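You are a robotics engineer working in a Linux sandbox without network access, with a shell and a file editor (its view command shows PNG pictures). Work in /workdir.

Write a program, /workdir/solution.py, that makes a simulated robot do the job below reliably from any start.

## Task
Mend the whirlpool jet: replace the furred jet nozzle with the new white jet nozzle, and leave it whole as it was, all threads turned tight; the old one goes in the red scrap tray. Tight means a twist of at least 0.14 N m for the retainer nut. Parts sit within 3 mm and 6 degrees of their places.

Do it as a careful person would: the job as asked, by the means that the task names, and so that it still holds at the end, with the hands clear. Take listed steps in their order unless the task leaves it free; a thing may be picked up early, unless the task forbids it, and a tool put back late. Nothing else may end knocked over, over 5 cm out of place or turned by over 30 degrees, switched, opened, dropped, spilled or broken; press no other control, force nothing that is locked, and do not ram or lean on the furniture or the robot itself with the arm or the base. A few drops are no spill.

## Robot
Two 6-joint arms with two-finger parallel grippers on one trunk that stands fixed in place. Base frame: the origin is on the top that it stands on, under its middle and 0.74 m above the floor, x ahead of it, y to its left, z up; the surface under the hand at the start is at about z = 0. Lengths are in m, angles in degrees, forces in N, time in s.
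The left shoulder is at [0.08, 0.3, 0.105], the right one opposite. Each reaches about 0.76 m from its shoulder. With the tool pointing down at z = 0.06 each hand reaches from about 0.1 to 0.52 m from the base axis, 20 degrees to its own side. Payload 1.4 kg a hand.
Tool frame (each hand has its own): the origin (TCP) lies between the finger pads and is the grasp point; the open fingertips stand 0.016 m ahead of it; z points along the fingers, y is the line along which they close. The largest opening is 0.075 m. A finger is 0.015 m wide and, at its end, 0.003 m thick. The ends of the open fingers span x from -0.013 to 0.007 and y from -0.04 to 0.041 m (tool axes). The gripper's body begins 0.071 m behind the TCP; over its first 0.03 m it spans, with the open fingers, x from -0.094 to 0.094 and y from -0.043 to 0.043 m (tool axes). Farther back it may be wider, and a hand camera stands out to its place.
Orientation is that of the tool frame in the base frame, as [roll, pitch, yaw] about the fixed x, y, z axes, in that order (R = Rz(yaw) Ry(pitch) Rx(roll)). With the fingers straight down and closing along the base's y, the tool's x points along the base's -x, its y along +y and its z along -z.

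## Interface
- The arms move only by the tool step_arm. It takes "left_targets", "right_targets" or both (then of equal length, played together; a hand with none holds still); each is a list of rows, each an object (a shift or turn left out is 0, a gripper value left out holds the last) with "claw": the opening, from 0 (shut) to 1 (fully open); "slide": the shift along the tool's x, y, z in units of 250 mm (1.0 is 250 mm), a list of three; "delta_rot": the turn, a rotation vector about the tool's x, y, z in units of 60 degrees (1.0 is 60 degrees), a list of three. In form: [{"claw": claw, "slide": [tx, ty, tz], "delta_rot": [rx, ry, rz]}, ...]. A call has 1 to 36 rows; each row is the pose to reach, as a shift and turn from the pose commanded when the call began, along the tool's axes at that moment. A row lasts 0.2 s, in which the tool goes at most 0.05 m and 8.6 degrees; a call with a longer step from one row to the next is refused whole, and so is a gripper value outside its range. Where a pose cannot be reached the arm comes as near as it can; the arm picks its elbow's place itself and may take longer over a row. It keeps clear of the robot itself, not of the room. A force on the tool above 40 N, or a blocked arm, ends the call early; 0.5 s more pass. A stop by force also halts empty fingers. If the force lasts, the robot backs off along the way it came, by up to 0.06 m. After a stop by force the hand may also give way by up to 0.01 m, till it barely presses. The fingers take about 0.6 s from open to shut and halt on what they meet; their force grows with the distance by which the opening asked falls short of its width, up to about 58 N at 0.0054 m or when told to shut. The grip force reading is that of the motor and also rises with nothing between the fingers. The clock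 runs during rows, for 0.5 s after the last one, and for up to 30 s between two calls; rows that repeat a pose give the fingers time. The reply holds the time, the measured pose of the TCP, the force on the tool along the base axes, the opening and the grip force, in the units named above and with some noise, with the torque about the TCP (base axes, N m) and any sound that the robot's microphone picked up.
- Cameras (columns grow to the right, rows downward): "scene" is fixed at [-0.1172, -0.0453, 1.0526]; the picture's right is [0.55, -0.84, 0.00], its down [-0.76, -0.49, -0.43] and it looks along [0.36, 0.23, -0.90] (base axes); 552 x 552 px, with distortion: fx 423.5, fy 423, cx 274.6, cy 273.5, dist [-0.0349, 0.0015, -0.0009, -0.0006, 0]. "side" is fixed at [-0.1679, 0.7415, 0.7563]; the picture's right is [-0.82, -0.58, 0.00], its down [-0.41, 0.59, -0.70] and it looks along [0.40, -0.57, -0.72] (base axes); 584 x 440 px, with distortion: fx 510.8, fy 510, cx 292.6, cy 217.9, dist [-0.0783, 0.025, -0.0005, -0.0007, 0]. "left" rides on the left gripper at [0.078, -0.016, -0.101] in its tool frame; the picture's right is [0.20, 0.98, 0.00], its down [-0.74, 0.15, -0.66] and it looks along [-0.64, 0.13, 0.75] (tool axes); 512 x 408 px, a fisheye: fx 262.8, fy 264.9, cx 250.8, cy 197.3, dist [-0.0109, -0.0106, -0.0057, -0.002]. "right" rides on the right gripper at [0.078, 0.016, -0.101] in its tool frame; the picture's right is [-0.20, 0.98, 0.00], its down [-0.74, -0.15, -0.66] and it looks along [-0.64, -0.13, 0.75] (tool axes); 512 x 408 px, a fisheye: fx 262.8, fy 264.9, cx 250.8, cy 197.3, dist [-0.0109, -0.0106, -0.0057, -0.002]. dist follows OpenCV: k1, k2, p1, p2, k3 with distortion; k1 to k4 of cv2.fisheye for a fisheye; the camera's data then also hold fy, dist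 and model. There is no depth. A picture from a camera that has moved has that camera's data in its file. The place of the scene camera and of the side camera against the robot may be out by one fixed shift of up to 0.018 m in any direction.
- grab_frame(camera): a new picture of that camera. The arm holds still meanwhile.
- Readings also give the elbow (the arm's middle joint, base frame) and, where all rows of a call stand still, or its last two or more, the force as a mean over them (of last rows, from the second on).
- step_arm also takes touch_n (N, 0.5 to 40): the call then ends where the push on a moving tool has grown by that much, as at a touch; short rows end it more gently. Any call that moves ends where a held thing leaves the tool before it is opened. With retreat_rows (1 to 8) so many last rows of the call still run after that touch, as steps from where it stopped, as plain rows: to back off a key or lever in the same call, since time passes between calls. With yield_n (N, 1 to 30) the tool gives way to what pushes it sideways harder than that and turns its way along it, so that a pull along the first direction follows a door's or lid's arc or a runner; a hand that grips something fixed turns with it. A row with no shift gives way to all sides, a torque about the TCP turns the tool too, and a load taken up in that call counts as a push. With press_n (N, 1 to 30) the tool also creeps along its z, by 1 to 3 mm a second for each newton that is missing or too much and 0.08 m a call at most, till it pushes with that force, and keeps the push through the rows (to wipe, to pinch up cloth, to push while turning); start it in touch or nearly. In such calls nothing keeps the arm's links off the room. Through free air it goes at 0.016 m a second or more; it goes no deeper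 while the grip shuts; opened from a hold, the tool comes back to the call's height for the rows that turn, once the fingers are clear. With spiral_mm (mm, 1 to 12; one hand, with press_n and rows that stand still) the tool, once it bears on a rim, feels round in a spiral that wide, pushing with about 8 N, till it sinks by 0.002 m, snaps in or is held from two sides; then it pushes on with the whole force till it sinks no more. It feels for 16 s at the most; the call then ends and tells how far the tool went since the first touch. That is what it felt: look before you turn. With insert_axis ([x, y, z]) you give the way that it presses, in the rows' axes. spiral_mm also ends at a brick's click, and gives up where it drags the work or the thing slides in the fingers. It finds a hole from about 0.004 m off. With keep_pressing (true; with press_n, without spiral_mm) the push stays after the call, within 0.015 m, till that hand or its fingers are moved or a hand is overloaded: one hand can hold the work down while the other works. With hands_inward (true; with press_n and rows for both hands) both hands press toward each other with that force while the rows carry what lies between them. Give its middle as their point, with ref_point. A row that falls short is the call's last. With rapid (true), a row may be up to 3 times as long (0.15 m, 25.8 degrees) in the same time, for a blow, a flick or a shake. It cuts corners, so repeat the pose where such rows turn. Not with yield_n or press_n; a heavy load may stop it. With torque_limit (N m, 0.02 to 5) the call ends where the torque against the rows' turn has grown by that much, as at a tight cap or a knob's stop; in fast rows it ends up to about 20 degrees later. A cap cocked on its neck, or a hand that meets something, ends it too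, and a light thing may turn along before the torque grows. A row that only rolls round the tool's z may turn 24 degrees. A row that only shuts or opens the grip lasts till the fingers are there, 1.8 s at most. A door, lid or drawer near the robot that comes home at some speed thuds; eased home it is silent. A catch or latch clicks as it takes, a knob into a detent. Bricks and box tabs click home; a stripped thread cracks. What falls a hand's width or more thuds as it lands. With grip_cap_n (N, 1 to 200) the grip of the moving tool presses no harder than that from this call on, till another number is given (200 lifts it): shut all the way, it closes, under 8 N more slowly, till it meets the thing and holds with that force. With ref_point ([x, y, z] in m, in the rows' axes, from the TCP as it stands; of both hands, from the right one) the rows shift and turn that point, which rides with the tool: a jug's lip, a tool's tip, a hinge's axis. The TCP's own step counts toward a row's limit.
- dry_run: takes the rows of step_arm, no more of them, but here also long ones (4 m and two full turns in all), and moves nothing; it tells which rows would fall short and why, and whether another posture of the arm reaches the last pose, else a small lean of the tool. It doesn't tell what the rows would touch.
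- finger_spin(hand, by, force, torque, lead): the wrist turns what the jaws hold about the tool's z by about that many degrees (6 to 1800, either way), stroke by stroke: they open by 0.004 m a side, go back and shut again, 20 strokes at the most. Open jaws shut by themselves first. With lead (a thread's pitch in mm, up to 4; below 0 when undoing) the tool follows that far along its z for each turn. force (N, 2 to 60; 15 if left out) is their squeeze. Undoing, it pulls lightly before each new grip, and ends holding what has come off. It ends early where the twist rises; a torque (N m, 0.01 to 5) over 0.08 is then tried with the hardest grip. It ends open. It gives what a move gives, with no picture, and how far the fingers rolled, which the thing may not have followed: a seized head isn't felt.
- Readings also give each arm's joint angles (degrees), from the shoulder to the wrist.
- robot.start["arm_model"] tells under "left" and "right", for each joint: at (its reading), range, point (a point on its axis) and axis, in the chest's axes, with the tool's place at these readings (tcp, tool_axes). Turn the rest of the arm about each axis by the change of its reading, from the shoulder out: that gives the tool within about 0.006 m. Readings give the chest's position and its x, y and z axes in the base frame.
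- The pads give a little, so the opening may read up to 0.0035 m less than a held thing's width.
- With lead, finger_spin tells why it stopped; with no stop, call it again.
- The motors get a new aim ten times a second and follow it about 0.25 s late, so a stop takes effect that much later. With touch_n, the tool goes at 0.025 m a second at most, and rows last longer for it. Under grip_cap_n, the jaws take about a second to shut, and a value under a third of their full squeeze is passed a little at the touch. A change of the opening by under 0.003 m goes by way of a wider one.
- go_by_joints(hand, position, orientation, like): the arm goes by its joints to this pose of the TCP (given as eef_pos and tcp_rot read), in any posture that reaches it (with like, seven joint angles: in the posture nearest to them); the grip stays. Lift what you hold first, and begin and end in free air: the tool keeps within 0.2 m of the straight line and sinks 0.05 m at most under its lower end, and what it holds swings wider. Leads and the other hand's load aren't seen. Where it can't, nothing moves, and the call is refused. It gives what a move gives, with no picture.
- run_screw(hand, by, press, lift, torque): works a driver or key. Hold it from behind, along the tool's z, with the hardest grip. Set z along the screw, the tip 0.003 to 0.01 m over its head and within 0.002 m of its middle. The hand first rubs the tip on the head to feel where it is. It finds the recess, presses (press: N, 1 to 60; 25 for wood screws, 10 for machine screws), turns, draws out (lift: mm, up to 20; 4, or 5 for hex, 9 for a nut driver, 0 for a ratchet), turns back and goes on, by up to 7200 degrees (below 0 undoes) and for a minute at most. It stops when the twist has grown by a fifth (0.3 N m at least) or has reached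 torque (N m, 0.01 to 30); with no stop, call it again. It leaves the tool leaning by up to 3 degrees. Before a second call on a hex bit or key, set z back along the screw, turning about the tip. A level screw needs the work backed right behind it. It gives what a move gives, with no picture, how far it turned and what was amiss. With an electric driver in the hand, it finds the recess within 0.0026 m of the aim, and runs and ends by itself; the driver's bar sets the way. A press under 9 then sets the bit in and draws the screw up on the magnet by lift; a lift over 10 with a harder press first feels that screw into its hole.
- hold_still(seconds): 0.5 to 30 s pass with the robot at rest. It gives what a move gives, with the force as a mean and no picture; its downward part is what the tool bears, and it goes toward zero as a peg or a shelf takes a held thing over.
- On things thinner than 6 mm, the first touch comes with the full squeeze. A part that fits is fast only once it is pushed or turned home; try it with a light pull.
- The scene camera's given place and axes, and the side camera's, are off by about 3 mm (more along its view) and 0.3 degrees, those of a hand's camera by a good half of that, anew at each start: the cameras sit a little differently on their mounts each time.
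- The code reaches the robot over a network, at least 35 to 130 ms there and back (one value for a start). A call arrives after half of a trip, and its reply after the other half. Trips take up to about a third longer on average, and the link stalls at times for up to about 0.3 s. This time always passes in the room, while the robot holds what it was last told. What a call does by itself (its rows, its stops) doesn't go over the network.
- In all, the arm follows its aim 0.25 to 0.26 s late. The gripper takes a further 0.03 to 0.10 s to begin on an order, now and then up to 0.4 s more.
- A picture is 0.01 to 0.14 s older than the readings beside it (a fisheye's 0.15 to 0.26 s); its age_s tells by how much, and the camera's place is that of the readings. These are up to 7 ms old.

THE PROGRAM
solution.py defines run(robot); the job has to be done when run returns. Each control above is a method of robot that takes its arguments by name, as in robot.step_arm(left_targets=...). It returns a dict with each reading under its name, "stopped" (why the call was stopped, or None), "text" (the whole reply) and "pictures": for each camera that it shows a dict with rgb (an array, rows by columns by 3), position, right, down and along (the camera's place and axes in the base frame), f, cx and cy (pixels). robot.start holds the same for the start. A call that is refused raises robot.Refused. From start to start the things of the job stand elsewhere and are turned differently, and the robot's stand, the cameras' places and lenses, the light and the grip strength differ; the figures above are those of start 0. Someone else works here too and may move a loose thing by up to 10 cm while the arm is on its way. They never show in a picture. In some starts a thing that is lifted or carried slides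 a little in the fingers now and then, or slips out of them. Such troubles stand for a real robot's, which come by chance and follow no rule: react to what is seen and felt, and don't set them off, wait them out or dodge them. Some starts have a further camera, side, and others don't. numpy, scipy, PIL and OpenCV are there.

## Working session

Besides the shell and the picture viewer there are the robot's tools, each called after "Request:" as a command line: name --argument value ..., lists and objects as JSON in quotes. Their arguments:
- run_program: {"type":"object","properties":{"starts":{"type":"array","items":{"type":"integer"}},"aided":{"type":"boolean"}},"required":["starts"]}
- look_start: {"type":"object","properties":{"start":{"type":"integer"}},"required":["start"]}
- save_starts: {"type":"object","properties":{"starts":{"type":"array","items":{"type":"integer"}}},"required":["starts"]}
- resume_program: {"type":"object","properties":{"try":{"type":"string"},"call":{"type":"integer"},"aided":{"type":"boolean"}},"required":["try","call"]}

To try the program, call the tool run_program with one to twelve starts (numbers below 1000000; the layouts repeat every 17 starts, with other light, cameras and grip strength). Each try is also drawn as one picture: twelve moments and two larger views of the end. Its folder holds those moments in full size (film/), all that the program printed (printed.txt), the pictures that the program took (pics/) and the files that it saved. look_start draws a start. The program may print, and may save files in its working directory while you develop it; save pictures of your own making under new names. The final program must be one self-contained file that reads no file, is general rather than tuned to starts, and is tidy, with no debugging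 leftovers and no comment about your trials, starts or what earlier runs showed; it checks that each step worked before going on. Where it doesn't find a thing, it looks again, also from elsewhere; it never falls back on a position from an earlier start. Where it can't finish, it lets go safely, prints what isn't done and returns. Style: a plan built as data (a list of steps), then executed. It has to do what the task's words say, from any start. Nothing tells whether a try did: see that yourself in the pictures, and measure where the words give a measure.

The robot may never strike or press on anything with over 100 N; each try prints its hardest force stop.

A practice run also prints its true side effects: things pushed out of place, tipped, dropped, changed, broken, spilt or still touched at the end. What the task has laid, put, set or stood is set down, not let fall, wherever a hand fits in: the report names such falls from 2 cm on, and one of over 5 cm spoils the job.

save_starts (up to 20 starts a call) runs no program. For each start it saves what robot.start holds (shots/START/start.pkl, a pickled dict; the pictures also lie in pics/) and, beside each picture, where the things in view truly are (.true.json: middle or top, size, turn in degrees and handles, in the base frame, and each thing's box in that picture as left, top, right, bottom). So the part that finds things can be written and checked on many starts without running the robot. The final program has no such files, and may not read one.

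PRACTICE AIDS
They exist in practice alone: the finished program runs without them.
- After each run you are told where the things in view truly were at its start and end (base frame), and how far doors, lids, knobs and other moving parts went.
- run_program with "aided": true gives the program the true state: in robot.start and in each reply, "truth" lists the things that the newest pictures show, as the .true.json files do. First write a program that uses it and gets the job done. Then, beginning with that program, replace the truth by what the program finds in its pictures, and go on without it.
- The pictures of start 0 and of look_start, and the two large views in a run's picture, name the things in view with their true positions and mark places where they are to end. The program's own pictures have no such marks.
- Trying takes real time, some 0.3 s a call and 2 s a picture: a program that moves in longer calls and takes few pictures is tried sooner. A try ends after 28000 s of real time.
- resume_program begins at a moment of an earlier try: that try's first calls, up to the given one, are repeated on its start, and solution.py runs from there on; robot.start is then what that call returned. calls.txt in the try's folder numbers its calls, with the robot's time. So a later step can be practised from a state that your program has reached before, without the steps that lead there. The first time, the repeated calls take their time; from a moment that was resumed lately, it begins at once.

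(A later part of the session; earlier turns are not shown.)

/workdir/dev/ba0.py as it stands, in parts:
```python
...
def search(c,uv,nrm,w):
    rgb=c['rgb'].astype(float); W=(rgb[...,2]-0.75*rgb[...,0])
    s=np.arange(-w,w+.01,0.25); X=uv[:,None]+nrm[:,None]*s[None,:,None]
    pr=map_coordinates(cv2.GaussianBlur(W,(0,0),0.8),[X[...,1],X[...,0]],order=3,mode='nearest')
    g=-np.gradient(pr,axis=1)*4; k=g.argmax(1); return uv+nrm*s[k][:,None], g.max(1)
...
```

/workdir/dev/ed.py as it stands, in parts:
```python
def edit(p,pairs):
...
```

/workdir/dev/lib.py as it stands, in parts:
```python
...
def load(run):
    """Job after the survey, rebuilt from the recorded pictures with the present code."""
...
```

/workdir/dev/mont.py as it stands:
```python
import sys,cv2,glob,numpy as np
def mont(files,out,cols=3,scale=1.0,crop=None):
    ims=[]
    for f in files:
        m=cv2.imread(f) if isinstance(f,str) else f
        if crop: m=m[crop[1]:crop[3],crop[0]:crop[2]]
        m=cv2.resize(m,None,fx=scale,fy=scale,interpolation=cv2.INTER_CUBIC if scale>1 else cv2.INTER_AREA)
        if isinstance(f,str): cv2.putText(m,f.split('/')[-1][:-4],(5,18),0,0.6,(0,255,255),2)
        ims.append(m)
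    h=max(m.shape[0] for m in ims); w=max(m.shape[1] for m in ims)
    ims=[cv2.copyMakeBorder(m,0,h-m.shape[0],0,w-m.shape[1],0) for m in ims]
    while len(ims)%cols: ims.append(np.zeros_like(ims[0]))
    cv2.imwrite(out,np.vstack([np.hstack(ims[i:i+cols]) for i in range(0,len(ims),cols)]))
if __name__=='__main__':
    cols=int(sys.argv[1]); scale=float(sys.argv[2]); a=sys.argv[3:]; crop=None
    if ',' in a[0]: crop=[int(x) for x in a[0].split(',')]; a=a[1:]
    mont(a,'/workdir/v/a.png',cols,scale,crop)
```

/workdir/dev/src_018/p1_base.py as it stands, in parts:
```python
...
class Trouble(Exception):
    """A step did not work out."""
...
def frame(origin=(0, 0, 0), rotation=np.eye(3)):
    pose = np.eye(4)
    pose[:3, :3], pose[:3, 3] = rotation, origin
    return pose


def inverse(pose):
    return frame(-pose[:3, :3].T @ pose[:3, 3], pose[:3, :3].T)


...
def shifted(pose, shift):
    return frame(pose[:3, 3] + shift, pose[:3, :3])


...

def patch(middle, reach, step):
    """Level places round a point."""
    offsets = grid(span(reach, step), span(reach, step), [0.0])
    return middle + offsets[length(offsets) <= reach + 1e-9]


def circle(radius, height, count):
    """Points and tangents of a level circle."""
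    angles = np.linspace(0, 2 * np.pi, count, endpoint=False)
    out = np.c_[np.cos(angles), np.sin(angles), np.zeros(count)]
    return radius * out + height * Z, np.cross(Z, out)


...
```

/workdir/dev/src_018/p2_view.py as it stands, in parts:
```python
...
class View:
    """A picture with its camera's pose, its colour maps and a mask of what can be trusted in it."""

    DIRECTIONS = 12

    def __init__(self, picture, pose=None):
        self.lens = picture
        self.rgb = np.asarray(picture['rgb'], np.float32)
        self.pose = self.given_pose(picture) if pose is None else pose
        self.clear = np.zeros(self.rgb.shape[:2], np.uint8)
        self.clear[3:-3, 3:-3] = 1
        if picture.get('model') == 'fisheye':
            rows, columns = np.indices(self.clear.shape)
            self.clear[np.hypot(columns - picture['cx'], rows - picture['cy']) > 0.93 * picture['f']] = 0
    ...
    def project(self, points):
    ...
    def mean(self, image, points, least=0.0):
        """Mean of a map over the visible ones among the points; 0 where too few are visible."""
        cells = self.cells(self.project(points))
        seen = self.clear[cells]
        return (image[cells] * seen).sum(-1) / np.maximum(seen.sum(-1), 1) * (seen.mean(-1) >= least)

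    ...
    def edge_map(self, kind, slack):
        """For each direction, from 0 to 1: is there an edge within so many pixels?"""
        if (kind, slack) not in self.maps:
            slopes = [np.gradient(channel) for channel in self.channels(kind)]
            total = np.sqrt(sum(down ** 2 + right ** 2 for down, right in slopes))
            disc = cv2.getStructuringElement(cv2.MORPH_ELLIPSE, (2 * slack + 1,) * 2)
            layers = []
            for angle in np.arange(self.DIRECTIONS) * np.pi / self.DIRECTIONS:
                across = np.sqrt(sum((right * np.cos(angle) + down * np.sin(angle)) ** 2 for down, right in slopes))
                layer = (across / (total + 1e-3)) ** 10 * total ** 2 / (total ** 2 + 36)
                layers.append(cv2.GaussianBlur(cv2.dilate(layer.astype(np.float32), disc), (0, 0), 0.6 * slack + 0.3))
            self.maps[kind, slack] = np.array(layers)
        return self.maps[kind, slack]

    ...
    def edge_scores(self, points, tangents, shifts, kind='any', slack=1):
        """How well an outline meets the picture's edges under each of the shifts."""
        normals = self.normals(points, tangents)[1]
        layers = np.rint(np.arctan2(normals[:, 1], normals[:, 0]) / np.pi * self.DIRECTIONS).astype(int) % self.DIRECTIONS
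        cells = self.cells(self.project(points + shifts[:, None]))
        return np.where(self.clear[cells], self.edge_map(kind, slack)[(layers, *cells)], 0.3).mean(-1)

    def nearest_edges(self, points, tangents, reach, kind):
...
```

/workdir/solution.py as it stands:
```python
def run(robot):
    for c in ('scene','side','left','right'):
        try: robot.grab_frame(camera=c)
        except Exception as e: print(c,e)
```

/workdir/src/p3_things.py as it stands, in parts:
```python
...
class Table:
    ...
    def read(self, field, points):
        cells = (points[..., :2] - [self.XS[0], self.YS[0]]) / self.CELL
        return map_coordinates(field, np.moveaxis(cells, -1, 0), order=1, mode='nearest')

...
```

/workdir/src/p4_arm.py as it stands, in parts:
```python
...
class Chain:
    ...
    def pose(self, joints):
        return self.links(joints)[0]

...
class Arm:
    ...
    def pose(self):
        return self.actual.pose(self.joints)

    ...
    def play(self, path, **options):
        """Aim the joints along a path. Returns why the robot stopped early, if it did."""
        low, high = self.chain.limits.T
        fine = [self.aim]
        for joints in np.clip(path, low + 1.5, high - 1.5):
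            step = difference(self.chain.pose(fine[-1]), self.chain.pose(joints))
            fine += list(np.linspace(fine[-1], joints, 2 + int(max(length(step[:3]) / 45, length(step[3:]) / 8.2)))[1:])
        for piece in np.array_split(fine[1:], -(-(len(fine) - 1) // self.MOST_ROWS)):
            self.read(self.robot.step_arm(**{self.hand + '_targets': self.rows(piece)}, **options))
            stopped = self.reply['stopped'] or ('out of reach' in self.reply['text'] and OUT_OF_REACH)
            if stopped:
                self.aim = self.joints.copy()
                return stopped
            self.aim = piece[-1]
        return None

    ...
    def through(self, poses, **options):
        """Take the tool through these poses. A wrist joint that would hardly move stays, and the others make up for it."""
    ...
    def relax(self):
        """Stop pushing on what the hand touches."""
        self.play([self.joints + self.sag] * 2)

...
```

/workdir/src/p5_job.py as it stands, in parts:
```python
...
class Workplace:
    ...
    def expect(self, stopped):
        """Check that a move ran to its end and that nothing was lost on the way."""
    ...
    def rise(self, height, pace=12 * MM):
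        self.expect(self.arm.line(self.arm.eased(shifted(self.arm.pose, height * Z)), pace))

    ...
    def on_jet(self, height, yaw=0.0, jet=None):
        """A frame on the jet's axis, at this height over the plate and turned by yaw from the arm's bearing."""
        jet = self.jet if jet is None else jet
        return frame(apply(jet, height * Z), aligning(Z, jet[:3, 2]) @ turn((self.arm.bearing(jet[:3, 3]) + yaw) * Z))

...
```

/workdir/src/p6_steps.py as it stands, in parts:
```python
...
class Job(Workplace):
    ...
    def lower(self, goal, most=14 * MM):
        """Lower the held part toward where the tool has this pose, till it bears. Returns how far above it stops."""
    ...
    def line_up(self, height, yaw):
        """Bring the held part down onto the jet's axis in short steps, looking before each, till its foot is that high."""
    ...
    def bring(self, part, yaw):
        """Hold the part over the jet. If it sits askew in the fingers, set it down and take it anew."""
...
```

```bash
cd /workdir && ls dev && cat dev/mk.sh dev/harness.py dev/trace.py && cat dev/ed.py dev/mem.py dev/lg.sh && ls; ls runs 2>/dev/null | tail -30
```

```text
ba0.pkl
ba0.py
base0.py
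cam.py
chain.py
core1.py
e1.py
e10.py
e11.py
e12.py
e13.py
e2.py
e3.py
e4.py
e5.py
e6.py
e7.py
e8.py
e9.py
ed.py
ev.py
harness.py
ins.py
kin.py
lg.sh
lib.py
ls_pics.py
mem.py
mk.sh
mont.py
moves.pkl
moves.py
multi.py
pf.py
plot.py
replay.py
show.py
src_018
src_before_018
t1.py
t2.py
t3.py
t4.py
tr.sh
trace.py
tru.py
#!/bin/bash
# usage: mk.sh RESUME [extra files]
r=${1:-None}; shift; cd /workdir/dev; { cat ../src/p*.py "$@"; cat trace.py; echo "RESUME=$r"; cat harness.py; } > ../solution.py; python3 -m py_compile ../solution.py

# ---- development harness ----
import pickle as _pk, sys as _sys, traceback as _tb
class _Rec:
    def __init__(s,robot,past):
        s.robot=robot; s.Refused=robot.Refused; s.past=past; s.calls=[past[0] if past else ('start',{},robot.start)]; s.start=s.calls[0][2]
    def __getattr__(s,name):
        def f(**kw):
            i=len(s.calls)
            if i<len(s.past):
                if s.past[i][0]!=name: raise RuntimeError('replay differs at %d: %s %s'%(i,name,s.past[i][0]))
                o=s.past[i][2]
            else: o=getattr(s.robot,name)(**kw)
            s.calls.append((name,kw,o)); return o
        return f
_run=run
def run(robot):
    global REC
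    past=_pk.load(open('/workdir/runs/%s/calls.pkl'%RESUME[0],'rb'))[:RESUME[1]+1] if RESUME else []
    REC=r=_Rec(robot,past); out=_sys.stdout; f=open('log.txt','w',buffering=1)
    class W:
        new=True
        def write(s,t):
            if s.new and t: f.write('[%d] '%(len(r.calls)-1))
            f.write(t); s.new=t.endswith('\n')
        def flush(s): pass
    _sys.stdout=W()
    try: _run(r)
    except Exception: _tb.print_exc(file=f); _tb.print_exc(limit=-2,file=out)
    finally:
        _sys.stdout=out; f.close(); _pk.dump(r.calls,open('calls.pkl','wb'))

# ---- development tracing ----
np.set_printoptions(precision=1,suppress=True,linewidth=220)
_SHORT={'white jet nozzle':'W','chrome trim ring':'R','furred jet nozzle':'F','retainer nut':'N','red scrap tray':'T','seat ring':'S'}
def _fmt(x):
    if isinstance(x,Part): return x.name
    if isinstance(x,View): return 'view'
    if isinstance(x,np.ndarray) and x.shape==(4,4): return '<%s z%s y%.0f>'%(x[:3,3]*1000,np.degrees(x[:2,2]),heading(x[:3,0]))
    if isinstance(x,np.ndarray): return str(x*1000) if x.size<=3 else '..'
    if isinstance(x,(float,np.floating)): return '%.3g'%x
    if isinstance(x,(tuple,list)): return '('+', '.join(_fmt(y) for y in x[:5])+')'
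    return str(x)
def _wrap(owner,name,before=False,after=None,args=True):
    f=owner[name] if isinstance(owner,dict) else getattr(owner,name)
    def g(*a,**k):
        b=a if isinstance(owner,dict) else a[1:]
        if before: print('==',name,_fmt(b) if args else '')
        r=f(*a,**k)
        if after: after(name,a,k,r)
        return r
    if isinstance(owner,dict): owner[name]=g
    else: setattr(owner,name,g)
def _play(n,a,k,r):
    s=a[0]; o=s.reply; h=s.hand
    ex=[l for l in o['text'].split('\n') if not l.startswith(('t:','left_','right_','chest','left joints','right joints'))]
    print('  mv t%.0f n%d'%(o['t'],len(a[1])),_fmt(s.pose),'lag',a[1][-1]-s.joints,'F',np.array(o.get(h+'_mean force',o[h+'_force'])),'Tz %.2f w %.1f'%(o[h+'_torque'][2],o[h+'_grip_width']*1000),ex or '')
def _truth(n,a,k,r):
    o=REC.calls[-1][2]
    print('  look',' '.join('%s%s/%.0f/%.0f'%(_SHORT[t['name']],np.round(np.array(t['centre'])*1000).astype(int),t['yaw'],t['tilt']) for t in o.get('truth',[]) if t['name'] in _SHORT))
_res=lambda n,a,k,r: print('  ',n,_fmt([x for x in a if isinstance(x,Part)]),'->',_fmt(r))
_wrap(Arm,'play',after=_play); _wrap(Arm,'look',after=_truth); _wrap(Arm,'find_fingers',after=_res)
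for _n in ['fit_part','find_plate','in_tray']: _wrap(globals(),_n,after=_res)
_wrap(Workplace,'see_jet',after=lambda n,a,k,r:print('   jet',_fmt(a[0].jet),'held',_fmt(inverse(a[0].jet)@a[0].arm.pose@a[0].in_hand) if a[0].held else ''))
_wrap(Workplace,'see_held',after=lambda n,a,k,r:print('   in_hand',_fmt(a[0].in_hand)))
_wrap(Workplace,'see_tray',after=lambda n,a,k,r:print('   tray',r,_fmt(a[0].tray)))
_wrap(Arm,'keeps_off_itself',after=lambda n,a,k,r:r or print('   DRY',REC.calls[-1][2]['text'][:90]))
for _n in ['see_fitted','likely_places']: _wrap(Workplace,_n,after=_res)
for _n in ['lower','plan_grip','tighten','confirm','sits']: _wrap(Job,_n,after=_res)
def _step(t,f):
    def g(job,*p):
        global JOB
        JOB=job; print('=====',t); r=f(job,*p)
        if 'survey' in t: print('   offsets',job.arm.chain.home-job.arm.actual.home,'jet',_fmt(job.jet),'mount',_fmt(job.arm.mount),job.scene_shift*1000,'wall',job.walls[0].pose[1,3]-1)
        return r
    return g
PLAN=[(s[0],_step(s[0],s[1]),*s[2:]) for s in PLAN]
def edit(p,pairs):
    p='/workdir/'+p; s=open(p).read()
    for a,b in pairs:
        if isinstance(a,tuple):
            i=s.index(a[0]); j=s.index(a[1],i) if a[1] else len(s); s=s[:i]+b+s[j:]
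        else:
            assert s.count(a)==1,(p,a,s.count(a)); s=s.replace(a,b)
    open(p,'w').write(s)
# mem.py RUN : replay with the present sources; peak memory and cpu time per step
import sys,pickle,glob,time,resource,tracemalloc
for f in sorted(glob.glob('/workdir/src/p*.py')): exec(compile(open(f).read(),f,'exec'))
print('imports',rss())
past=pickle.load(open('/workdir/runs/%s/calls.pkl'%sys.argv[1].replace('_','_start'),'rb')); print('loaded',rss())
class R:
    Refused=KeyError; start=past[0][2]; i=0; t=time.process_time(); gap=0
    def __getattr__(s,n):
        def f(**k):
            R.gap=max(R.gap,time.process_time()-R.t); R.t=time.process_time()
            R.i+=1; assert past[R.i][0]==n,(R.i,n); return past[R.i][2]
        return f
job=Job(R())
for e in PLAN:
    t=time.process_time(); R.gap=0; attempt(job,*e); print('%-42s cpu %.1f longest gap %.1f rss %d peak %d'%(e[0],time.process_time()-t,R.gap,rss(),resource.getrusage(0).ru_maxrss//1024))
#!/bin/bash
# lg.sh run from to
awk -F'[][]' -v n=${2:-0} -v m=${3:-99999} '$2+0>=n && $2+0<=m || $2==""' /workdir/runs/${1%/}/log.txt | sed "s/'//g; s/  */ /g; s/, /,/g; s/\[ /[/g; s/ \]/]/g; s/\. / /g; s/\.\]/]/g"
__pycache__
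data
dev
pics
runs
shots
solution.py
src
start0
v
013_start5
013_start6
013_start7
013_start8
013_start9
014_start3
015_start1
016_start10
017_start10
018_start13
018_start14
018_start15
018_start16
018_start3
018_start5
018_start6
018_start7
019_start17
019_start19
019_start22
019_start25
019_start26
019_start28
019_start29
019_start30
019_start31
019_start33
019_start35
019_start38
020_start19
```

```bash
cd /workdir && cat dev/lib.py dev/ev.py dev/ins.py dev/tru.py dev/multi.py; df -h . | tail -1; free -m
```

```text
import sys,pickle,json,glob,time,os
for f in sorted(glob.glob('/workdir/src/p*.py')): exec(compile(open(f).read(),f,'exec'))
np.set_printoptions(precision=2,suppress=True,linewidth=190)
sys.path.insert(0,'/workdir/dev'); from mont import mont
class Fake:
    def __init__(s,st): s.start=st
def shot(k):
    st=pickle.load(open(f'/workdir/shots/{k}/start.pkl','rb')); T={}
    for cam in ['scene','side','left','right']:
        f=f'/workdir/shots/{k}/pics/000_{cam}.true.json'
        if os.path.exists(f):
            j=json.load(open(f)); j=j if isinstance(j,list) else [v for v in j.values() if isinstance(v,list)][0]
            for t in j: T[t['name']]=t
    return st,T
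def load(run):
    """Job after the survey, rebuilt from the recorded pictures with the present code."""
    d=pickle.load(open('/workdir/data/%s.pkl'%run.replace('_','_start'),'rb'))
    job=Job(Fake(d['start'])); rs=[r for r in d['recs'] if r['title'].startswith('survey') and r['camera']!='side'][:7]
    q=list(rs); a=job.arm
    class Rb:
        def grab_frame(s,camera): r=q.pop(0); assert r['camera']==camera; return {'pictures':{camera:r['picture']}}
    def travel(*x): a.joints=q[0]['joints']; a.width=q[0]['width']
    job.overview=[job.look_from_above(d['start']['pictures'])]; job.robot=a.robot=Rb(); job.travel=travel; job.jet=rs[0]['jet']; job.survey(); del job.travel
    a.keeps_off_itself=lambda *p: True
    return job,d
class OnePic:
    def __init__(s,r,start): s.r=r; s.start=start
    def grab_frame(s,camera): return {'pictures':{camera:s.r['picture']}}
PARTS={p.name:p for p in (RING,NUT,FURRED,WHITE)}
TRUE={'trim ring':'chrome trim ring','retainer nut':'retainer nut','furred nozzle':'furred jet nozzle','white nozzle':'white jet nozzle'}
def view_of(job,r):
    a=job.arm; a.joints=r['joints']; a.width=r['width']; a.robot=OnePic(r,None)
    if r['camera']=='left': return a.look()
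    return job.look_from_above({'scene':r['picture']})
def true_of(r,name):
    for t in r['truth'] or []:
        if t['name']==TRUE.get(name,name): return t
def bgr(v): return np.ascontiguousarray(np.clip(v.rgb,0,255).astype(np.uint8)[...,::-1])
def to_mine(job,d):
    t=true_of(next(r for r in d['recs'] if true_of(r,'trim ring')),'trim ring'); b=job.arm.base
    a=heading(job.level_jet[:3,3]-b)-heading(np.array(t['centre'])-b); R=turn(a*Z)
    F=frame(b-R@b,R); return shifted(F,(job.level_jet[:3,3]-apply(F,t['centre']))*[1,1,0])
# ev.py RUNPREFIX : troubles, events and final truth of each try
import pickle,glob,sys,re,numpy as np
S={'white jet nozzle':'W','chrome trim ring':'R','furred jet nozzle':'F','retainer nut':'N','red scrap tray':'T'}
for d in sorted(glob.glob('/workdir/runs/%s_*'%sys.argv[1]),key=lambda s:int(s.split('start')[1])):
    try: c=pickle.load(open(d+'/calls.pkl','rb'))
    except Exception: print('##',d[14:],'no calls'); continue
    log=open(d+'/log.txt').read().split('\n'); last={}; ev=[]
    for i,(n,k,o) in enumerate(c):
        for t in o.get('truth',[]):
            if 'centre' in t and t['name'] in S:
                p=np.array(t['centre']); q=last.get(t['name'])
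                if q is not None and np.linalg.norm(p-q[0])>0.012 and p[2]<0.03 and q[0][2]<0.03: ev.append('%s moved@%d'%(S[t['name']],i))
                if t['tilt']>15 and (q is None or q[1]<=15): ev.append('%s tilt%d@%d'%(S[t['name']],t['tilt'],i))
                last[t['name']]=(p,t['tilt'])
    T=[o['t'] for _,_,o in c if 't' in o][-1]
    print('##',d[14:],'calls',len(c),'t%.0f'%T,'lower',' '.join('%.0f'%(1000*float(l.split('->')[1])) for l in log if ' lower ' in l),'|',' '.join(ev))
    for l in log:
        if re.match(r'\[\d+\] [a-z]',l) or 'Error' in l: print('    ',l[:150])
        elif re.search('leant|stopped in|out of reach',l): print('    ',l.split(']')[0]+']',re.sub(r'.*? w [\d.]+ ','',l)[:150]) if 'twist' not in l and 'torque' not in l else None
# ins.py RUN [part]: per insertion, my estimate and the truth just before lowering and where it stopped
import pickle,glob,sys,re,numpy as np
want=sys.argv[2] if len(sys.argv)>2 else ''
for d in sorted(glob.glob('/workdir/runs/%s_*'%sys.argv[1]),key=lambda s:int(s.split('start')[1])):
    try: c=pickle.load(open(d+'/calls.pkl','rb'))
    except Exception: continue
    tr=lambda i,n:next((t for t in c[i][2].get('truth',[]) if t['name']==n),None)
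    jet=next(np.array(tr(i,'chrome trim ring')['centre']) for i in range(len(c)) if tr(i,'chrome trim ring'))
    step=None
    for l in open(d+'/log.txt'):
        if '=====' in l: step={'seat':'white jet nozzle','scre':'retainer nut','snap':'chrome trim ring'}.get(l.split('===== ')[1][:4])
        if ' held <' in l: est=l.split('held ')[1].strip(); i0=int(l[1:l.index(']')])
        if ' lower ' in l and step and want in step:
            i=int(l[1:l.index(']')]); a,b=tr(i0,step),tr(i,step)
            f=lambda t:'%s/%d'%(np.round((np.array(t['centre'])-jet*[1,1,0])*1000).astype(int),t['tilt']) if t else None
            print(d[-2:],step[:6],i,'est',re.sub(r' +',' ',est),'true',f(a),'->',f(b),'%.0f'%(1000*float(l.split('->')[1])))
import pickle,sys
c=pickle.load(open('/workdir/runs/%s/calls.pkl'%sys.argv[1].replace('_','_start'),'rb')); last=None; out=[]
for i in range(int(sys.argv[3]),min(len(c),int(sys.argv[4])+1)):
    for t in c[i][2].get('truth',[]):
        if sys.argv[2] in t['name'] and 'centre' in t:
            s='%d,%d,%d/%d/%d'%(*[round(1000*x) for x in t['centre']],t['yaw'],t['tilt'])
            if s!=last: out.append('[%d]%s'%(i,s))
            last=s
print(' '.join(out))
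import pickle,sys,numpy as np,cv2,glob
sys.path.insert(0,'/workdir/dev')
from mont import mont
# multi.py cols scale crop|- run:idx ...   (idx: last picture at or before the call)
cols=int(sys.argv[1]); S=float(sys.argv[2]); crop=None if sys.argv[3]=='-' else [int(x) for x in sys.argv[3].split(',')]
ims=[]; cache={}
for a in sys.argv[4:]:
    r,i=a.split(':'); i=int(i); r=r.replace('_','_start')
    if r not in cache: cache={r:pickle.load(open('/workdir/runs/%s/calls.pkl'%r,'rb'))}
    c=cache[r]
    while not c[i][2].get('pictures'): i-=1
    m=list(c[i][2]['pictures'].values())[0]['rgb'][...,::-1]
    if crop: m=m[crop[1]:crop[3],crop[0]:crop[2]]
    m=cv2.resize(m,None,fx=S,fy=S,interpolation=cv2.INTER_CUBIC if S>1 else cv2.INTER_AREA); cv2.putText(m,a.split(':')[0]+':%d'%i,(5,18),0,0.55,(0,255,255),2); ims.append(m)
mont(ims,'/workdir/v/a.png',cols,1.0)
/dev/vda        252G  4.5G   77G   6% /
               total        used        free      shared  buff/cache   available
Mem:            3984         357        2909          13         942        3627
Swap:              0           0           0
```

```bash
cd /workdir && cat > dev/jd.py <<'E'
import glob,re,numpy as np,sys
np.set_printoptions(precision=1,suppress=True)
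for d in sorted(glob.glob('/workdir/runs/01[89]_*')):
    lv=None; D=[]
    for l in open(d+'/log.txt'):
        m=re.search(r'jet <\[([^\]]*)\] z\[([^\]]*)\] y(-?\d+)>',l)
        if not m: continue
        v=np.r_[np.array(m[1].split(),float),np.array(m[2].split(),float),float(m[3])]
        if 'offsets' in l: lv=v
        elif lv is not None: D.append(v-lv)
    if D: D=np.array(D); D[:,5]=(D[:,5]+90)%180-90; print(d[-11:],len(D),np.sort(abs(D),0)[-1],np.sort(abs(D),0)[-3])
E
python3 dev/jd.py; dev/lg.sh 019_start26 310 320 | cut -c1-220; python3 dev/multi.py 2 1.2 - 019_26:315 019_26:318
```

```text
018_start14 151 [2.7 2.4 1.6 0.8 0.8 0. ] [2.6 2.2 1.6 0.8 0.8 0. ]
018_start15 44 [1.  1.6 1.  0.4 0.7 1. ] [0.9 0.9 0.9 0.3 0.6 1. ]
/018_start3 32 [1.6 2.  1.  0.8 0.8 0. ] [1.  1.1 0.8 0.7 0.6 0. ]
/018_start6 41 [0.8 0.8 0.7 1.  0.6 1. ] [0.7 0.8 0.6 0.8 0.6 1. ]
/018_start7 37 [1.  1.9 1.  0.4 1.1 0. ] [0.8 1.5 0.8 0.3 0.8 0. ]
019_start19 3 [0.6 0.9 0.9 0.2 0.7 1. ] [0.3 0.3 0.1 0.1 0.1 0. ]
019_start22 34 [0.8 1.  0.5 0.8 0.8 1. ] [0.7 0.8 0.5 0.6 0.7 1. ]
019_start25 38 [1.  1.2 0.8 1.1 1.5 0. ] [0.9 1.2 0.7 1.1 1.  0. ]
019_start26 57 [ 7.4  8.3 19.   1.3  0.8 90. ] [ 3.3  1.9 17.7  0.9  0.7 89. ]
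[310] mv t674 n5 <[230.9 186.1 84.9] z[-0.1 -0.4] y110> lag [0.2 0.1 0.3 0.7 1 -1.4] F [1 -1.8 1.6] Tz 0.29 w 47.4 
[311] mv t677 n5 <[230.9 186 84.9] z[0 -0.4] y110> lag [0.3 0.2 0.3 0.8 0.9 -2.7] F [2.3 -1.9 2.3] Tz 0.53 w 47.4 
[311] tighten () -> True
[312] mv t678 n2 <[230.8 186.4 84.9] z[-0.1 -0.4] y110> lag [-0.1 0.1 0.4 0.8 0.3 -0] F [1.3 0 1.2] Tz 0.08 w 47.4 
[313] mv t679 n3 <[229.5 187.7 85.2] z[-0.4 -0.1] y110> lag [-0.1 0.1 0.4 0.3 0.2 -0.1] F [0.3 -0.7 0.9] Tz 0.02 w 68.0 
[314] mv t682 n7 <[224.1 192.5 114.3] z[-1.6 0.8] y111> lag [-0.2 -0.5 -1.3 0 0.3 0.2] F [-1.1 0.5 -3.9] Tz 0.01 w 68.0 
[315] look S[230 187 61]/-90/0 W[231 187 83]/-58/0 N[230 187 74]/-22/0 R[216 37 17]/-116/0 F[193 364 22]/-84/0 T[192 364 13]/-86/0
[315] find_plate () -> (<[237.3 193 38.3] z[1.3 0.2] y91>,0.759)
[315] jet <[237.3 193 38.3] z[1.3 0.2] y91> held 
[315] fit_part (retainer nut) -> (<[232.3 191.1 45.6] z[0.7 -0.1] y-29>,0.251)
[315] see_fitted (retainer nut) -> None
[317] mv t685 n5 <[223 193.9 126.2] z[-2 1.1] y111> lag [-0.2 0.2 -1.3 1 0.3 0.2] F [-2.8 0.8 -3.5] Tz 0.03 w 68.0 
[318] mv t687 n6 <[238.6 194.4 126.6] z[0.1 0.2] y100> lag [-0.3 -0.6 -1.2 0.7 0.4 0.7] F [-0.9 -0.8 -3.6] Tz -0.03 w 68.0 
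[319] mv t689 n5 <[235.6 194.8 118.1] z[-0.3 0.5] y101> lag [0.2 0.1 0.8 0.5 0.2 -0.2] F [2.4 -1.4 3] Tz -0.03 w 68.0 
[320] look S[230 187 61]/-90/0 W[231 187 83]/-58/0 N[230 187 74]/-22/0 R[216 37 17]/-116/0 F[193 364 22]/-84/0 T[192 364 13]/-86/0
[320] jet <[235.4 188 37] z[1.1 0.3] y90> held 
[320] fit_part (retainer nut) -> (<[231.3 187.2 52.5] z[1 0.8] y-31>,0.206)
[320] see_fitted (retainer nut) -> NoneTraceback (most recent call last):
  File "/workdir/dev/jd.py", line 11, in <module>
    if D: D=np.array(D); D[:,5]=(D[:,5]+90)%180-90; print(d[-11:],len(D),np.sort(abs(D),0)[-1],np.sort(abs(D),0)[-3])
                                                                                               ~~~~~~~~~~~~~~~~~^^^^
IndexError: index -3 is out of bounds for axis 0 with size 1
```

View /workdir/v/a.png

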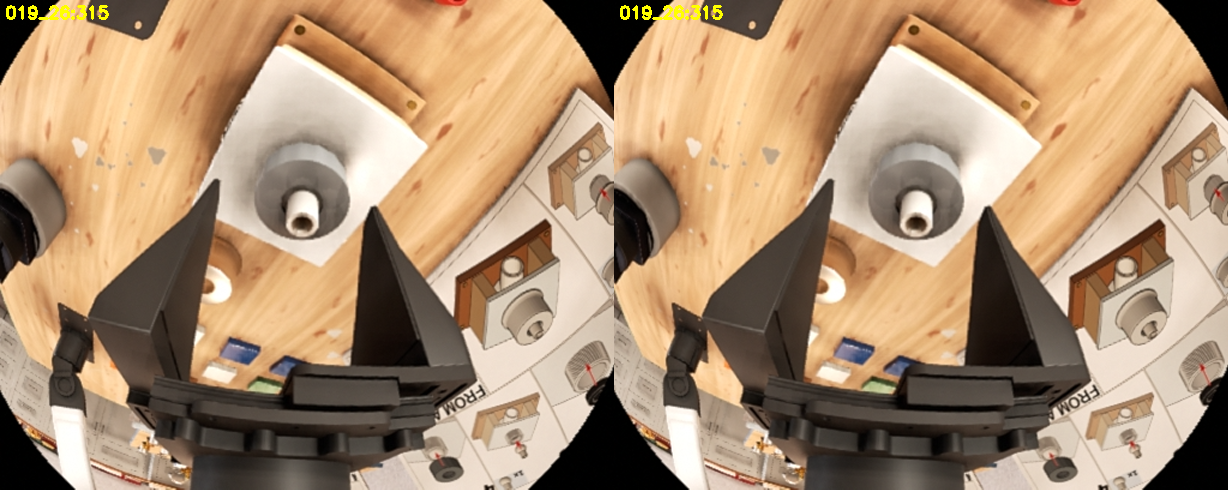

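```bash
cd /workdir && cp -r src dev/src_019 && cat > /tmp/e.py <<'E'
exec(open('/workdir/dev/ed.py').read())
edit('src/p2_view.py',[
("""        cells = self.cells(self.project(points))
        seen = self.clear[cells]
        return (image""","""        if points.ndim > 2 and len(points) > self.BATCH:
            return np.concatenate([self.mean(image, some, least) for some in batches(points, self.BATCH)])
        cells = self.cells(self.project(points))
        seen = self.clear[cells]
        return (image"""),
("    DIRECTIONS = 12\n","    DIRECTIONS = 12\n    BATCH = 2000            # places that are tried at once\n"),
('"""For each direction, from 0 to 1: is there','"""For each direction, from 0 to 255: is there'),
("self.maps[kind, slack] = np.array(layers)","self.maps[kind, slack] = np.rint(255 * np.array(layers)).astype(np.uint8)"),
("""        cells = self.cells(self.project(points + shifts[:, None]))
        return np.where(self.clear[cells], self.edge_map(kind, slack)[(layers, *cells)], 0.3).mean(-1)
""","""        scores = []
        for some in batches(shifts, self.BATCH // 4):
            cells = self.cells(self.project(points + some[:, None]))
            scores.append(np.where(self.clear[cells], self.edge_map(kind, slack)[(layers, *cells)] / 255, 0.3).mean(-1))
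        return np.concatenate(scores)
"""),
]) if False else None
E
grep -n "class View" src/*.py
```

```text
src/p2_view.py:8:class View:
```

```bash
cd /workdir && sed -i 's/^\]) if False else None/])/' /tmp/e.py && cat >> /tmp/e.py <<'E'
edit('src/p1_base.py',[
("def patch(middle","""def batches(rows, size):
    \"\"\"The rows in even pieces of at most that size.\"\"\"
    return np.array_split(rows, max(1, -(-len(rows) // size)))


def patch(middle"""),
])
edit('src/p4_arm.py',[
("np.array_split(fine[1:], -(-(len(fine) - 1) // self.MOST_ROWS))","batches(fine[1:], self.MOST_ROWS)"),
])
E
python3 /tmp/e.py && time python3 dev/mem.py 019_30
```

```text
imports 94
loaded 134
find the jet                               cpu 1.4 longest gap 0.8 rss 185 peak 215
survey the bench                           cpu 3.7 longest gap 0.6 rss 255 peak 255
find the scrap tray                        cpu 0.0 longest gap 0.0 rss 255 peak 255
find the white nozzle                      cpu 4.0 longest gap 5.7 rss 344 peak 344
pull the trim ring off                     cpu 0.4 longest gap 0.5 rss 344 peak 344
put the trim ring aside                    cpu 1.5 longest gap 1.0 rss 344 peak 344
unscrew the retainer nut                   cpu 1.2 longest gap 0.3 rss 344 peak 344
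put the retainer nut aside                 cpu 1.5 longest gap 0.9 rss 344 peak 344
take the furred nozzle out                 cpu 0.5 longest gap 0.4 rss 344 peak 344
put the furred nozzle in the scrap tray    cpu 1.8 longest gap 0.6 rss 344 peak 344Traceback (most recent call last):
  File "/workdir/dev/mem.py", line 16, in <module>
    t=time.process_time(); R.gap=0; attempt(job,*e); print('%-42s cpu %.1f longest gap %.1f rss %d peak %d'%(e[0],time.process_time()-t,R.gap,rss(),resource.getrusage(0).ru_maxrss//1024))
                                    ~~~~~~~^^^^^^^^
  File "/workdir/src/p6_steps.py", line 500, in attempt
    step(job, *parts)
    ~~~~^^^^^^^^^^^^^
  File "/workdir/src/p6_steps.py", line 399, in seat
    self.insert(part, 0, BOSS_HEIGHT, part.seat, 4 * MM)
    ~~~~~~~~~~~^^^^^^^^^^^^^^^^^^^^^^^^^^^^^^^^^^^^^^^^^
  File "/workdir/src/p6_steps.py", line 375, in insert
    self.line_up(entry + 3 * MM, yaw)
    ~~~~~~~~~~~~^^^^^^^^^^^^^^^^^^^^^
  File "/workdir/src/p6_steps.py", line 349, in line_up
    self.see_jet(self.look())
                 ~~~~~~~~~^^
  File "/workdir/src/p5_job.py", line 151, in look
    view = self.arm.look()
  File "/workdir/src/p4_arm.py", line 264, in look
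    picture = self.robot.grab_frame(camera=self.hand)['pictures'][self.hand]
              ~~~~~~~~~~~~~~~~~~~~~^^^^^^^^^^^^^^^^^^
  File "/workdir/dev/mem.py", line 12, in f
    R.i+=1; assert past[R.i][0]==n,(R.i,n); return past[R.i][2]
                   ^^^^^^^^^^^^^^^
AssertionError: (183, 'grab_frame')

real	0m20.569s
user	0m20.664s
sys	0m0.297s
```

```bash
cd /workdir && python3 dev/ev.py 019 | cut -c1-170; for d in runs/019_*; do awk '/=====/{s=$0} /fit_part \((white|furred) nozzle/{l=$0} /in_hand/{ if(l!=""){n=split(l,a,","); sub(/\)/,"",a[n]); printf "%.2f ", a[n]; l=""}}' $d/log.txt; echo; done
```

```text
## 019_start17 no calls
## 019_start19 calls 409 t492 lower 1 -1 -0 | 
     [258] seat the white nozzle: the fingers do not get round the white nozzle
     [331] seat the white nozzle: the fingers do not get round the white nozzle
     [405] seat the white nozzle: the fingers do not get round the white nozzle
     [408] not done: seat the white nozzle; screw the retainer nut on tight; snap the trim ring on; stand clear
## 019_start22 calls 418 t872 lower 1 -1 -1 -1 15 0 -3 | 
## 019_start25 calls 391 t842 lower -0 -0 -2 -2 1 26 26 -2 | 
## 019_start26 calls 581 t1278 lower 1 0 -2 3 6 -1 -0 26 26 -3 | 
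     [323] screw the retainer nut on tight: the retainer nut is tight but not home
     [331] screw the retainer nut on tight: the fingers do not get round the retainer nut
## 019_start28 no calls
## 019_start29 calls 522 t1002 lower 0 -1 -4 -1 -1 24 24 24 24 25 24 -0 25 26 25 -3 | F tilt21@158
     [158] ["left hand out of reach, approached as far as the arm can: row 5 (row 5: the arm would meet the robot's body; short by 0.009 m and 5.0 degrees)"]
     [158] put the furred nozzle in the scrap tray: the arm cannot reach there
     [403] snap the trim ring on: the trim ring does not go into its place
## 019_start30 calls 330 t733 lower 1 2 2 -3 1 -3 | 
## 019_start31 calls 368 t778 lower 2 2 -3 -2 13 7 -0 -3 | 
## 019_start33 calls 354 t774 lower -0 2 -1 -3 -1 -0 -3 | 
## 019_start35 calls 316 t684 lower -1 2 3 -3 -0 27 -2 | 
## 019_start38 calls 342 t755 lower 0 1 -3 -2 0 -2 | W tilt24@168

0.85 0.73 0.76 
0.68 0.80 0.00 0.64 0.72 0.79 0.80 0.76 0.76 0.69 0.76 0.76 0.77 0.58 
0.74 0.78 0.78 0.73 0.75 0.75 0.82 0.77 0.80 0.80 0.77 0.75 0.75 0.63 
0.80 0.79 0.77 0.78 0.76 0.76 0.77 0.74 0.76 0.76 0.76 0.74 0.61 0.51 

0.78 0.60 0.14 0.00 0.74 0.38 0.74 0.73 0.76 0.50 
0.82 0.67 0.79 0.82 0.74 0.80 0.80 0.67 
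0.81 0.70 0.79 0.76 0.77 0.78 0.78 0.77 0.79 0.76 0.47 
0.81 0.77 0.76 0.81 0.78 0.78 0.78 0.55 
0.74 0.61 0.60 0.70 0.74 0.72 0.77 0.72 0.74 0.77 0.63 
0.65 0.80 0.79 0.71 0.71 0.77 0.79 0.76 0.76 0.79 0.60 
```

```bash
cd /workdir && grep -H " lower " runs/019_start{22,25,26,29,31,35}/log.txt | awk '{v=$NF*1000; if (v>4.9) print $1, v}' | sed 's/runs\/019_//; s/\/log.txt//' | tr '\n' ' '
cat > /tmp/e.py <<'E'
exec(open('/workdir/dev/ed.py').read())
edit('dev/harness.py',[
("    past=_pk.load(open('/workdir/runs/%s/calls.pkl'%RESUME[0],'rb'))[:RESUME[1]+1] if RESUME else []\n",
"""    past=[]
    for name,call in RESUME or []:
        past=_pk.load(open('/workdir/runs/%s/calls.pkl'%name,'rb'))[:call+1]
        if np.abs(np.array(past[-1][2].get('left_eef_pos',9))-robot.start['left_eef_pos']).max()<0.002 and abs(past[-1][2]['t']-robot.start['t'])<3: break
    else:
        if RESUME: raise RuntimeError('no record fits')
"""),
])
E
python3 /tmp/e.py
cat > dev/mk.sh <<'E'
#!/bin/bash
# usage: [SRC=dir] mk.sh "[('019_start29',339),...]"|None [extra files]
r=${1:-None}; shift; cd /workdir/dev; { cat ${SRC:-../src}/p*.py "$@"; cat trace.py; echo "RESUME=$r"; cat harness.py; } > ../solution.py; python3 -m py_compile ../solution.py
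E
cat > dev/x_rub.py <<'E'

def _rub(self, goal, above):
    for radius in (1.5, 2.5, 3.5):
        self.expect(self.arm.through([shifted(goal, point) for point in circle(radius * MM, above - 3.5 * MM, 12)[0]], free=False))
        if self.arm.pose[2, 3] - goal[2, 3] < above - 2 * MM:
            print('  rub', radius)
            return True
    print('  rub failed')
    return False
def _insert(self, part, yaw, entry, depth, slack):
    for aside in (0 * X, X, -X, Y, -Y):
        self.bring(part, yaw)
        self.line_up(entry + 3 * MM, yaw)
        self.arm.sounds.clear()
        goal = self.on_jet(depth, yaw) @ frame(1.5 * MM * aside) @ inverse(self.in_hand)
        above = self.lower(goal, 5 * MM)
        while above >= slack and _rub(self, goal, above):
            above = self.lower(goal, 5 * MM)
        if above < slack:
            self.fitted.append(part)
            return
        self.arm.relax()
        self.rise(16 * MM, 4 * MM)
    raise Trouble(f'the {part.name} does not go into its place')
Job.insert = _insert
E
head -3 runs/019_start29/calls.txt; sed -n 338,342p runs/019_start29/calls.txt | cut -c1-150
```

```text
start22:[302] 15.1 start25:[341] 25.6 start25:[354] 26.2 start26:[240] 5.87 start26:[543] 25.8 start26:[556] 25.9 start29:[339] 23.5 start29:[353] 24 start29:[373] 24.3 start29:[387] 24.1 start29:[401] 24.6 start29:[417] 24.1 start29:[469] 24.9 start29:[483] 25.9 start29:[497] 25 start31:[236] 12.8 start31:[257] 7.31 start35:[291] 27.1 1 0.6 s dry_run
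2 0.7 s dry_run
3 2.5 s step_arm
338 705.9 s step_arm
339 708.0 s step_arm
340 709.2 s step_arm
341 711.8 s step_arm
342 712.1 s dry_run
```

```bash
cd /workdir && SRC=src_019 dev/mk.sh "[('019_start29',339),('019_start25',341),('019_start31',236),('019_start22',302),('019_start26',240),('019_start35',291)]" x_rub.py
```

```text
(no output)
```

Request:
resume_program --try "019_start29" --call 339 --aided true

```text
start 29: the program ran to its end; ended at 762 s after 13 calls; force stops 0; side effects: none; picture: runs/021_start29/film.png
truly, at the start (base frame, m): white jet nozzle middle [0.194, -0.006, 0.018], turned 42.0 degrees; retainer nut middle [0.23, 0.187, 0.074], turned -90.0 degrees; chrome trim ring middle [0.23, 0.187, 0.073], turned -90.0 degrees; furred jet nozzle middle [0.23, 0.187, 0.083], turned -90.0 degrees; jet scrap top [0.24, 0.34, 0.004], turned -101.0 degrees; red scrap tray middle [0.24, 0.34, 0.013], turned -101.0 degrees; drain leaflet middle [0.544, -0.343, 0.133], turned -90.0 degrees; green mosaic tile middle [0.388, -0.188, 0.006], turned -88.0 degrees; white mosaic tile middle [0.308, -0.188, 0.006], turned -87.0 degrees; drain cover middle [0.36, -0.433, 0.004], turned -90.0 degrees; jet leaflet middle [0.492, 0.183, 0.133], turned -83.0 degrees; blue mosaic tile middle [0.388, -0.103, 0.006], turned -92.0 degrees; green mosaic tile middle [0.228, -0.188, 0.006], turned -95.0 degrees; blue mosaic tile middle [0.308, -0.103, 0.006], turned -86.0 degrees; spacer block middle [0.145, -0.303, 0.007], turned 0.0 degrees; white mosaic tile middle [0.228, -0.103, 0.006], turned -93.0 degrees
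truly, at the end (base frame, m): white jet nozzle middle [0.23, 0.187, 0.083], turned 74.0 degrees; retainer nut middle [0.23, 0.187, 0.074], turned -20.0 degrees; chrome trim ring middle [0.23, 0.187, 0.073], turned -88.0 degrees; furred jet nozzle middle [0.242, 0.338, 0.022], turned -34.0 degrees; jet scrap top [0.24, 0.34, 0.004], turned -101.0 degrees; drain leaflet middle [0.544, -0.343, 0.133], turned -90.0 degrees; green mosaic tile middle [0.388, -0.188, 0.006], turned -88.0 degrees; white mosaic tile middle [0.308, -0.188, 0.006], turned -87.0 degrees; drain cover middle [0.36, -0.433, 0.004], turned -90.0 degrees; red scrap tray middle [0.24, 0.34, 0.013], turned -101.0 degrees; blue mosaic tile middle [0.388, -0.103, 0.006], turned -92.0 degrees; green mosaic tile middle [0.228, -0.188, 0.006], turned -95.0 degrees; blue mosaic tile middle [0.308, -0.103, 0.006], turned -86.0 degrees; jet leaflet middle [0.492, 0.183, 0.133], turned -83.0 degrees; spacer block middle [0.145, -0.303, 0.007], turned 0.0 degrees; white mosaic tile middle [0.228, -0.103, 0.006], turned -93.0 degrees
```

```bash
cd /workdir; dev/lg.sh 021_start29 336 | cut -c1-170; python3 dev/tru.py 021_29 "trim" 336 360
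```

```text
[336] mv t703 n6 <[229.7 187.6 111.7] z[0.4 -0.2] y139> lag [1.4 0.9 0.5 -0.1 1.1 0.2] F [3.1 -1.3 2.5] Tz 0.03 w 55.2 
[337] look S[230 187 61]/-90/0 W[230 187 83]/74/0 N[230 187 74]/-20/0 R[230 188 104]/-89/1 F[242 338 22]/-34/0 T[240 340 13]/-101/0
[337] fit_part (trim ring) -> (<[229.4 187.4 86.9] z[0.6 0.5] y-41>,0.713)
[337] in_hand <[0.7 0.1 25.2] z[-0.5 0.9] y-180>
[337] jet <[229.1 187 55.9] z[0.5 0.4] y-1> held <[0 0.2 31] z[0 0.2] y-40>
[338] mv t706 n7 <[230.1 187 109.1] z[0.5 -0.6] y139> lag [1.5 1.1 0.8 -0.4 0.2 0.4] F [3.4 -2.2 4.5] Tz 0.00 w 55.2 
[339] mv t708 n7 <[230.1 187.2 107.6] z[0.6 -0.3] y140> lag [1.4 1.9 1.6 -1.3 1.1 1] F [2.2 0.4 8.3] Tz -0.05 w 55.2 
[339] lower () -> 0.0235
[340] mv t742 n16 <[231.2 187.2 105.4] z[0.5 -0.3] y140> lag [1 1.2 -1.3 0 0.1 -0.1] F [-3.8 1.9 -4.4] Tz 0.07 w 55.5 
[340] rub 1.5
[341] mv t744 n7 <[228.7 186.3 100.9] z[0.3 -0.3] y140> lag [1.1 1 0.5 -0.3 0.2 -0.1] F [3 -2.8 2.7] Tz 0.12 w 55.5 
[342] mv t746 n7 <[229.8 186.5 95.8] z[0.2 -0.4] y140> lag [0.7 1.6 0.6 -0.2 0.1 0.3] F [-1.4 -0.3 2] Tz -0.04 w 55.5 
[343] mv t748 n7 <[228.8 186.4 91.6] z[0.3 -0.1] y140> lag [1.1 0.9 0.7 -0.5 1.1 0] F [2.5 -1.7 2.5] Tz -0.01 w 55.5 
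[344] mv t750 n7 <[230 186.6 86.3] z[0.3 -0.3] y140> lag [0.8 1.6 0.7 -0.4 0.3 0.4] F [-1 -0.6 1.9] Tz 0.01 w 55.5 
[345] mv t752 n7 <[229 186.2 81.4] z[0.3 -0.5] y140> lag [1 1.8 0.6 -0.4 0.1 0.1] F [0.6 -0.7 3.4] Tz 0.03 w 55.5 
[346] mv t753 n5 <[228.9 186.3 81.1] z[0.5 -0.2] y140> lag [1 1.9 0.8 -0.6 1.1 0.1] F [0.6 0.3 3.7] Tz 0.00 w 55.5 
[346] lower () -> -0.00304
[347] mv t755 n6 <[229.5 186.6 79.9] z[0.5 -0.2] y140> lag [0.9 1.2 0.8 -1.3 0.1 0.3] F [0.7 -0.3 4.6] Tz -0.09 w 55.5 [heard: snap]
[348] mv t756 n2 <[229.7 186.8 80.5] z[0.6 -0.3] y140> lag [0.9 0.9 -0.3 0.1 0 0.2] F [0 -2.2 -0.4] Tz -0.02 w 55.5 
[349] mv t757 n3 <[229.6 186.7 80.5] z[0.5 -0.4] y140> lag [0.9 0.9 -0.3 0 0.1 0.2] F [0.5 -1.3 -0.5] Tz 0.03 w 74.9 
[350] mv t759 n7 <[229.6 187.1 117.7] z[0.8 -0.8] y140> lag [1 0.5 -1 0.2 0.2 0.4] F [-1.2 0.1 -3.7] Tz 0.06 w 74.9 
[351] look W[230 187 83]/74/0 N[230 187 74]/-20/0 R[230 187 73]/-88/0 F[242 338 22]/-34/0 T[240 340 13]/-101/0
[351] jet <[230.3 188 56.1] z[0.1 0.9] y-1> held 
[351] fit_part (trim ring) -> (<[230.1 187.5 55.1] z[1.3 -0.3] y-40>,0.57)
[351] see_fitted (trim ring) -> (-0.816,0.472,1.62)
[351] sits (trim ring) -> True
[351] ===== stand clear
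[352] mv t762 n8 <[229 187.4 161.9] z[0.7 -1.3] y140> lag [1.2 1.9 -1.1 0.1 0.4 0.5] F [-4.6 2.4 -4.7] Tz 0.04 w 74.9 
[336]230,188,104/-89/1 [338]231,187,102/-89/1 [339]231,187,101/-89/1 [340]231,186,98/-88/1 [341]229,187,93/-88/1 [342]230,186,89/-88/1 [343]230,187,84/-88/1 [344]230,186,80/-88/1 [345]230,187,74/-88/1 [347]230,187,73/-88/0
```

Request:
resume_program --try "019_start25" --call 341 --aided true

```text
start 25: the program ran to its end; ended at 815 s after 12 calls; force stops 0; side effects: none; picture: runs/022_start25/film.png
truly, at the start (base frame, m): white jet nozzle middle [0.252, 0.084, 0.018], turned -63.0 degrees; chrome trim ring middle [0.23, 0.287, 0.073], turned -90.0 degrees; furred jet nozzle middle [0.23, 0.287, 0.083], turned -90.0 degrees; jet scrap top [0.225, 0.439, 0.004], turned -74.0 degrees; jet leaflet middle [0.5, 0.282, 0.133], turned -80.0 degrees; drain cover middle [0.36, -0.333, 0.004], turned -90.0 degrees; drain leaflet middle [0.544, -0.243, 0.133], turned -90.0 degrees; green mosaic tile middle [0.388, -0.088, 0.006], turned -88.0 degrees; white mosaic tile middle [0.308, -0.088, 0.006], turned -87.0 degrees; red scrap tray middle [0.225, 0.439, 0.013], turned -74.0 degrees; green mosaic tile middle [0.228, -0.088, 0.006], turned -95.0 degrees; spacer block middle [0.145, -0.203, 0.007], turned 0.0 degrees; blue mosaic tile middle [0.388, -0.003, 0.006], turned -92.0 degrees; blue mosaic tile middle [0.308, -0.003, 0.006], turned -86.0 degrees; spacer block middle [0.145, -0.103, 0.007], turned 0.0 degrees; white mosaic tile middle [0.228, -0.003, 0.006], turned -93.0 degrees
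truly, at the end (base frame, m): white jet nozzle middle [0.23, 0.287, 0.083], turned -22.0 degrees; retainer nut middle [0.23, 0.287, 0.074], turned -36.0 degrees; chrome trim ring middle [0.23, 0.287, 0.073], turned -90.0 degrees; furred jet nozzle middle [0.221, 0.438, 0.022], turned -109.0 degrees; jet scrap top [0.225, 0.439, 0.004], turned -74.0 degrees; drain cover middle [0.36, -0.333, 0.004], turned -90.0 degrees; drain leaflet middle [0.544, -0.243, 0.133], turned -90.0 degrees; red scrap tray middle [0.225, 0.439, 0.013], turned -74.0 degrees; green mosaic tile middle [0.388, -0.088, 0.006], turned -88.0 degrees; white mosaic tile middle [0.308, -0.088, 0.006], turned -87.0 degrees; jet leaflet middle [0.5, 0.282, 0.133], turned -80.0 degrees; green mosaic tile middle [0.228, -0.088, 0.006], turned -95.0 degrees; spacer block middle [0.145, -0.203, 0.007], turned 0.0 degrees; blue mosaic tile middle [0.388, -0.003, 0.006], turned -92.0 degrees; blue mosaic tile middle [0.308, -0.003, 0.006], turned -86.0 degrees; white mosaic tile middle [0.228, -0.003, 0.006], turned -93.0 degrees
```

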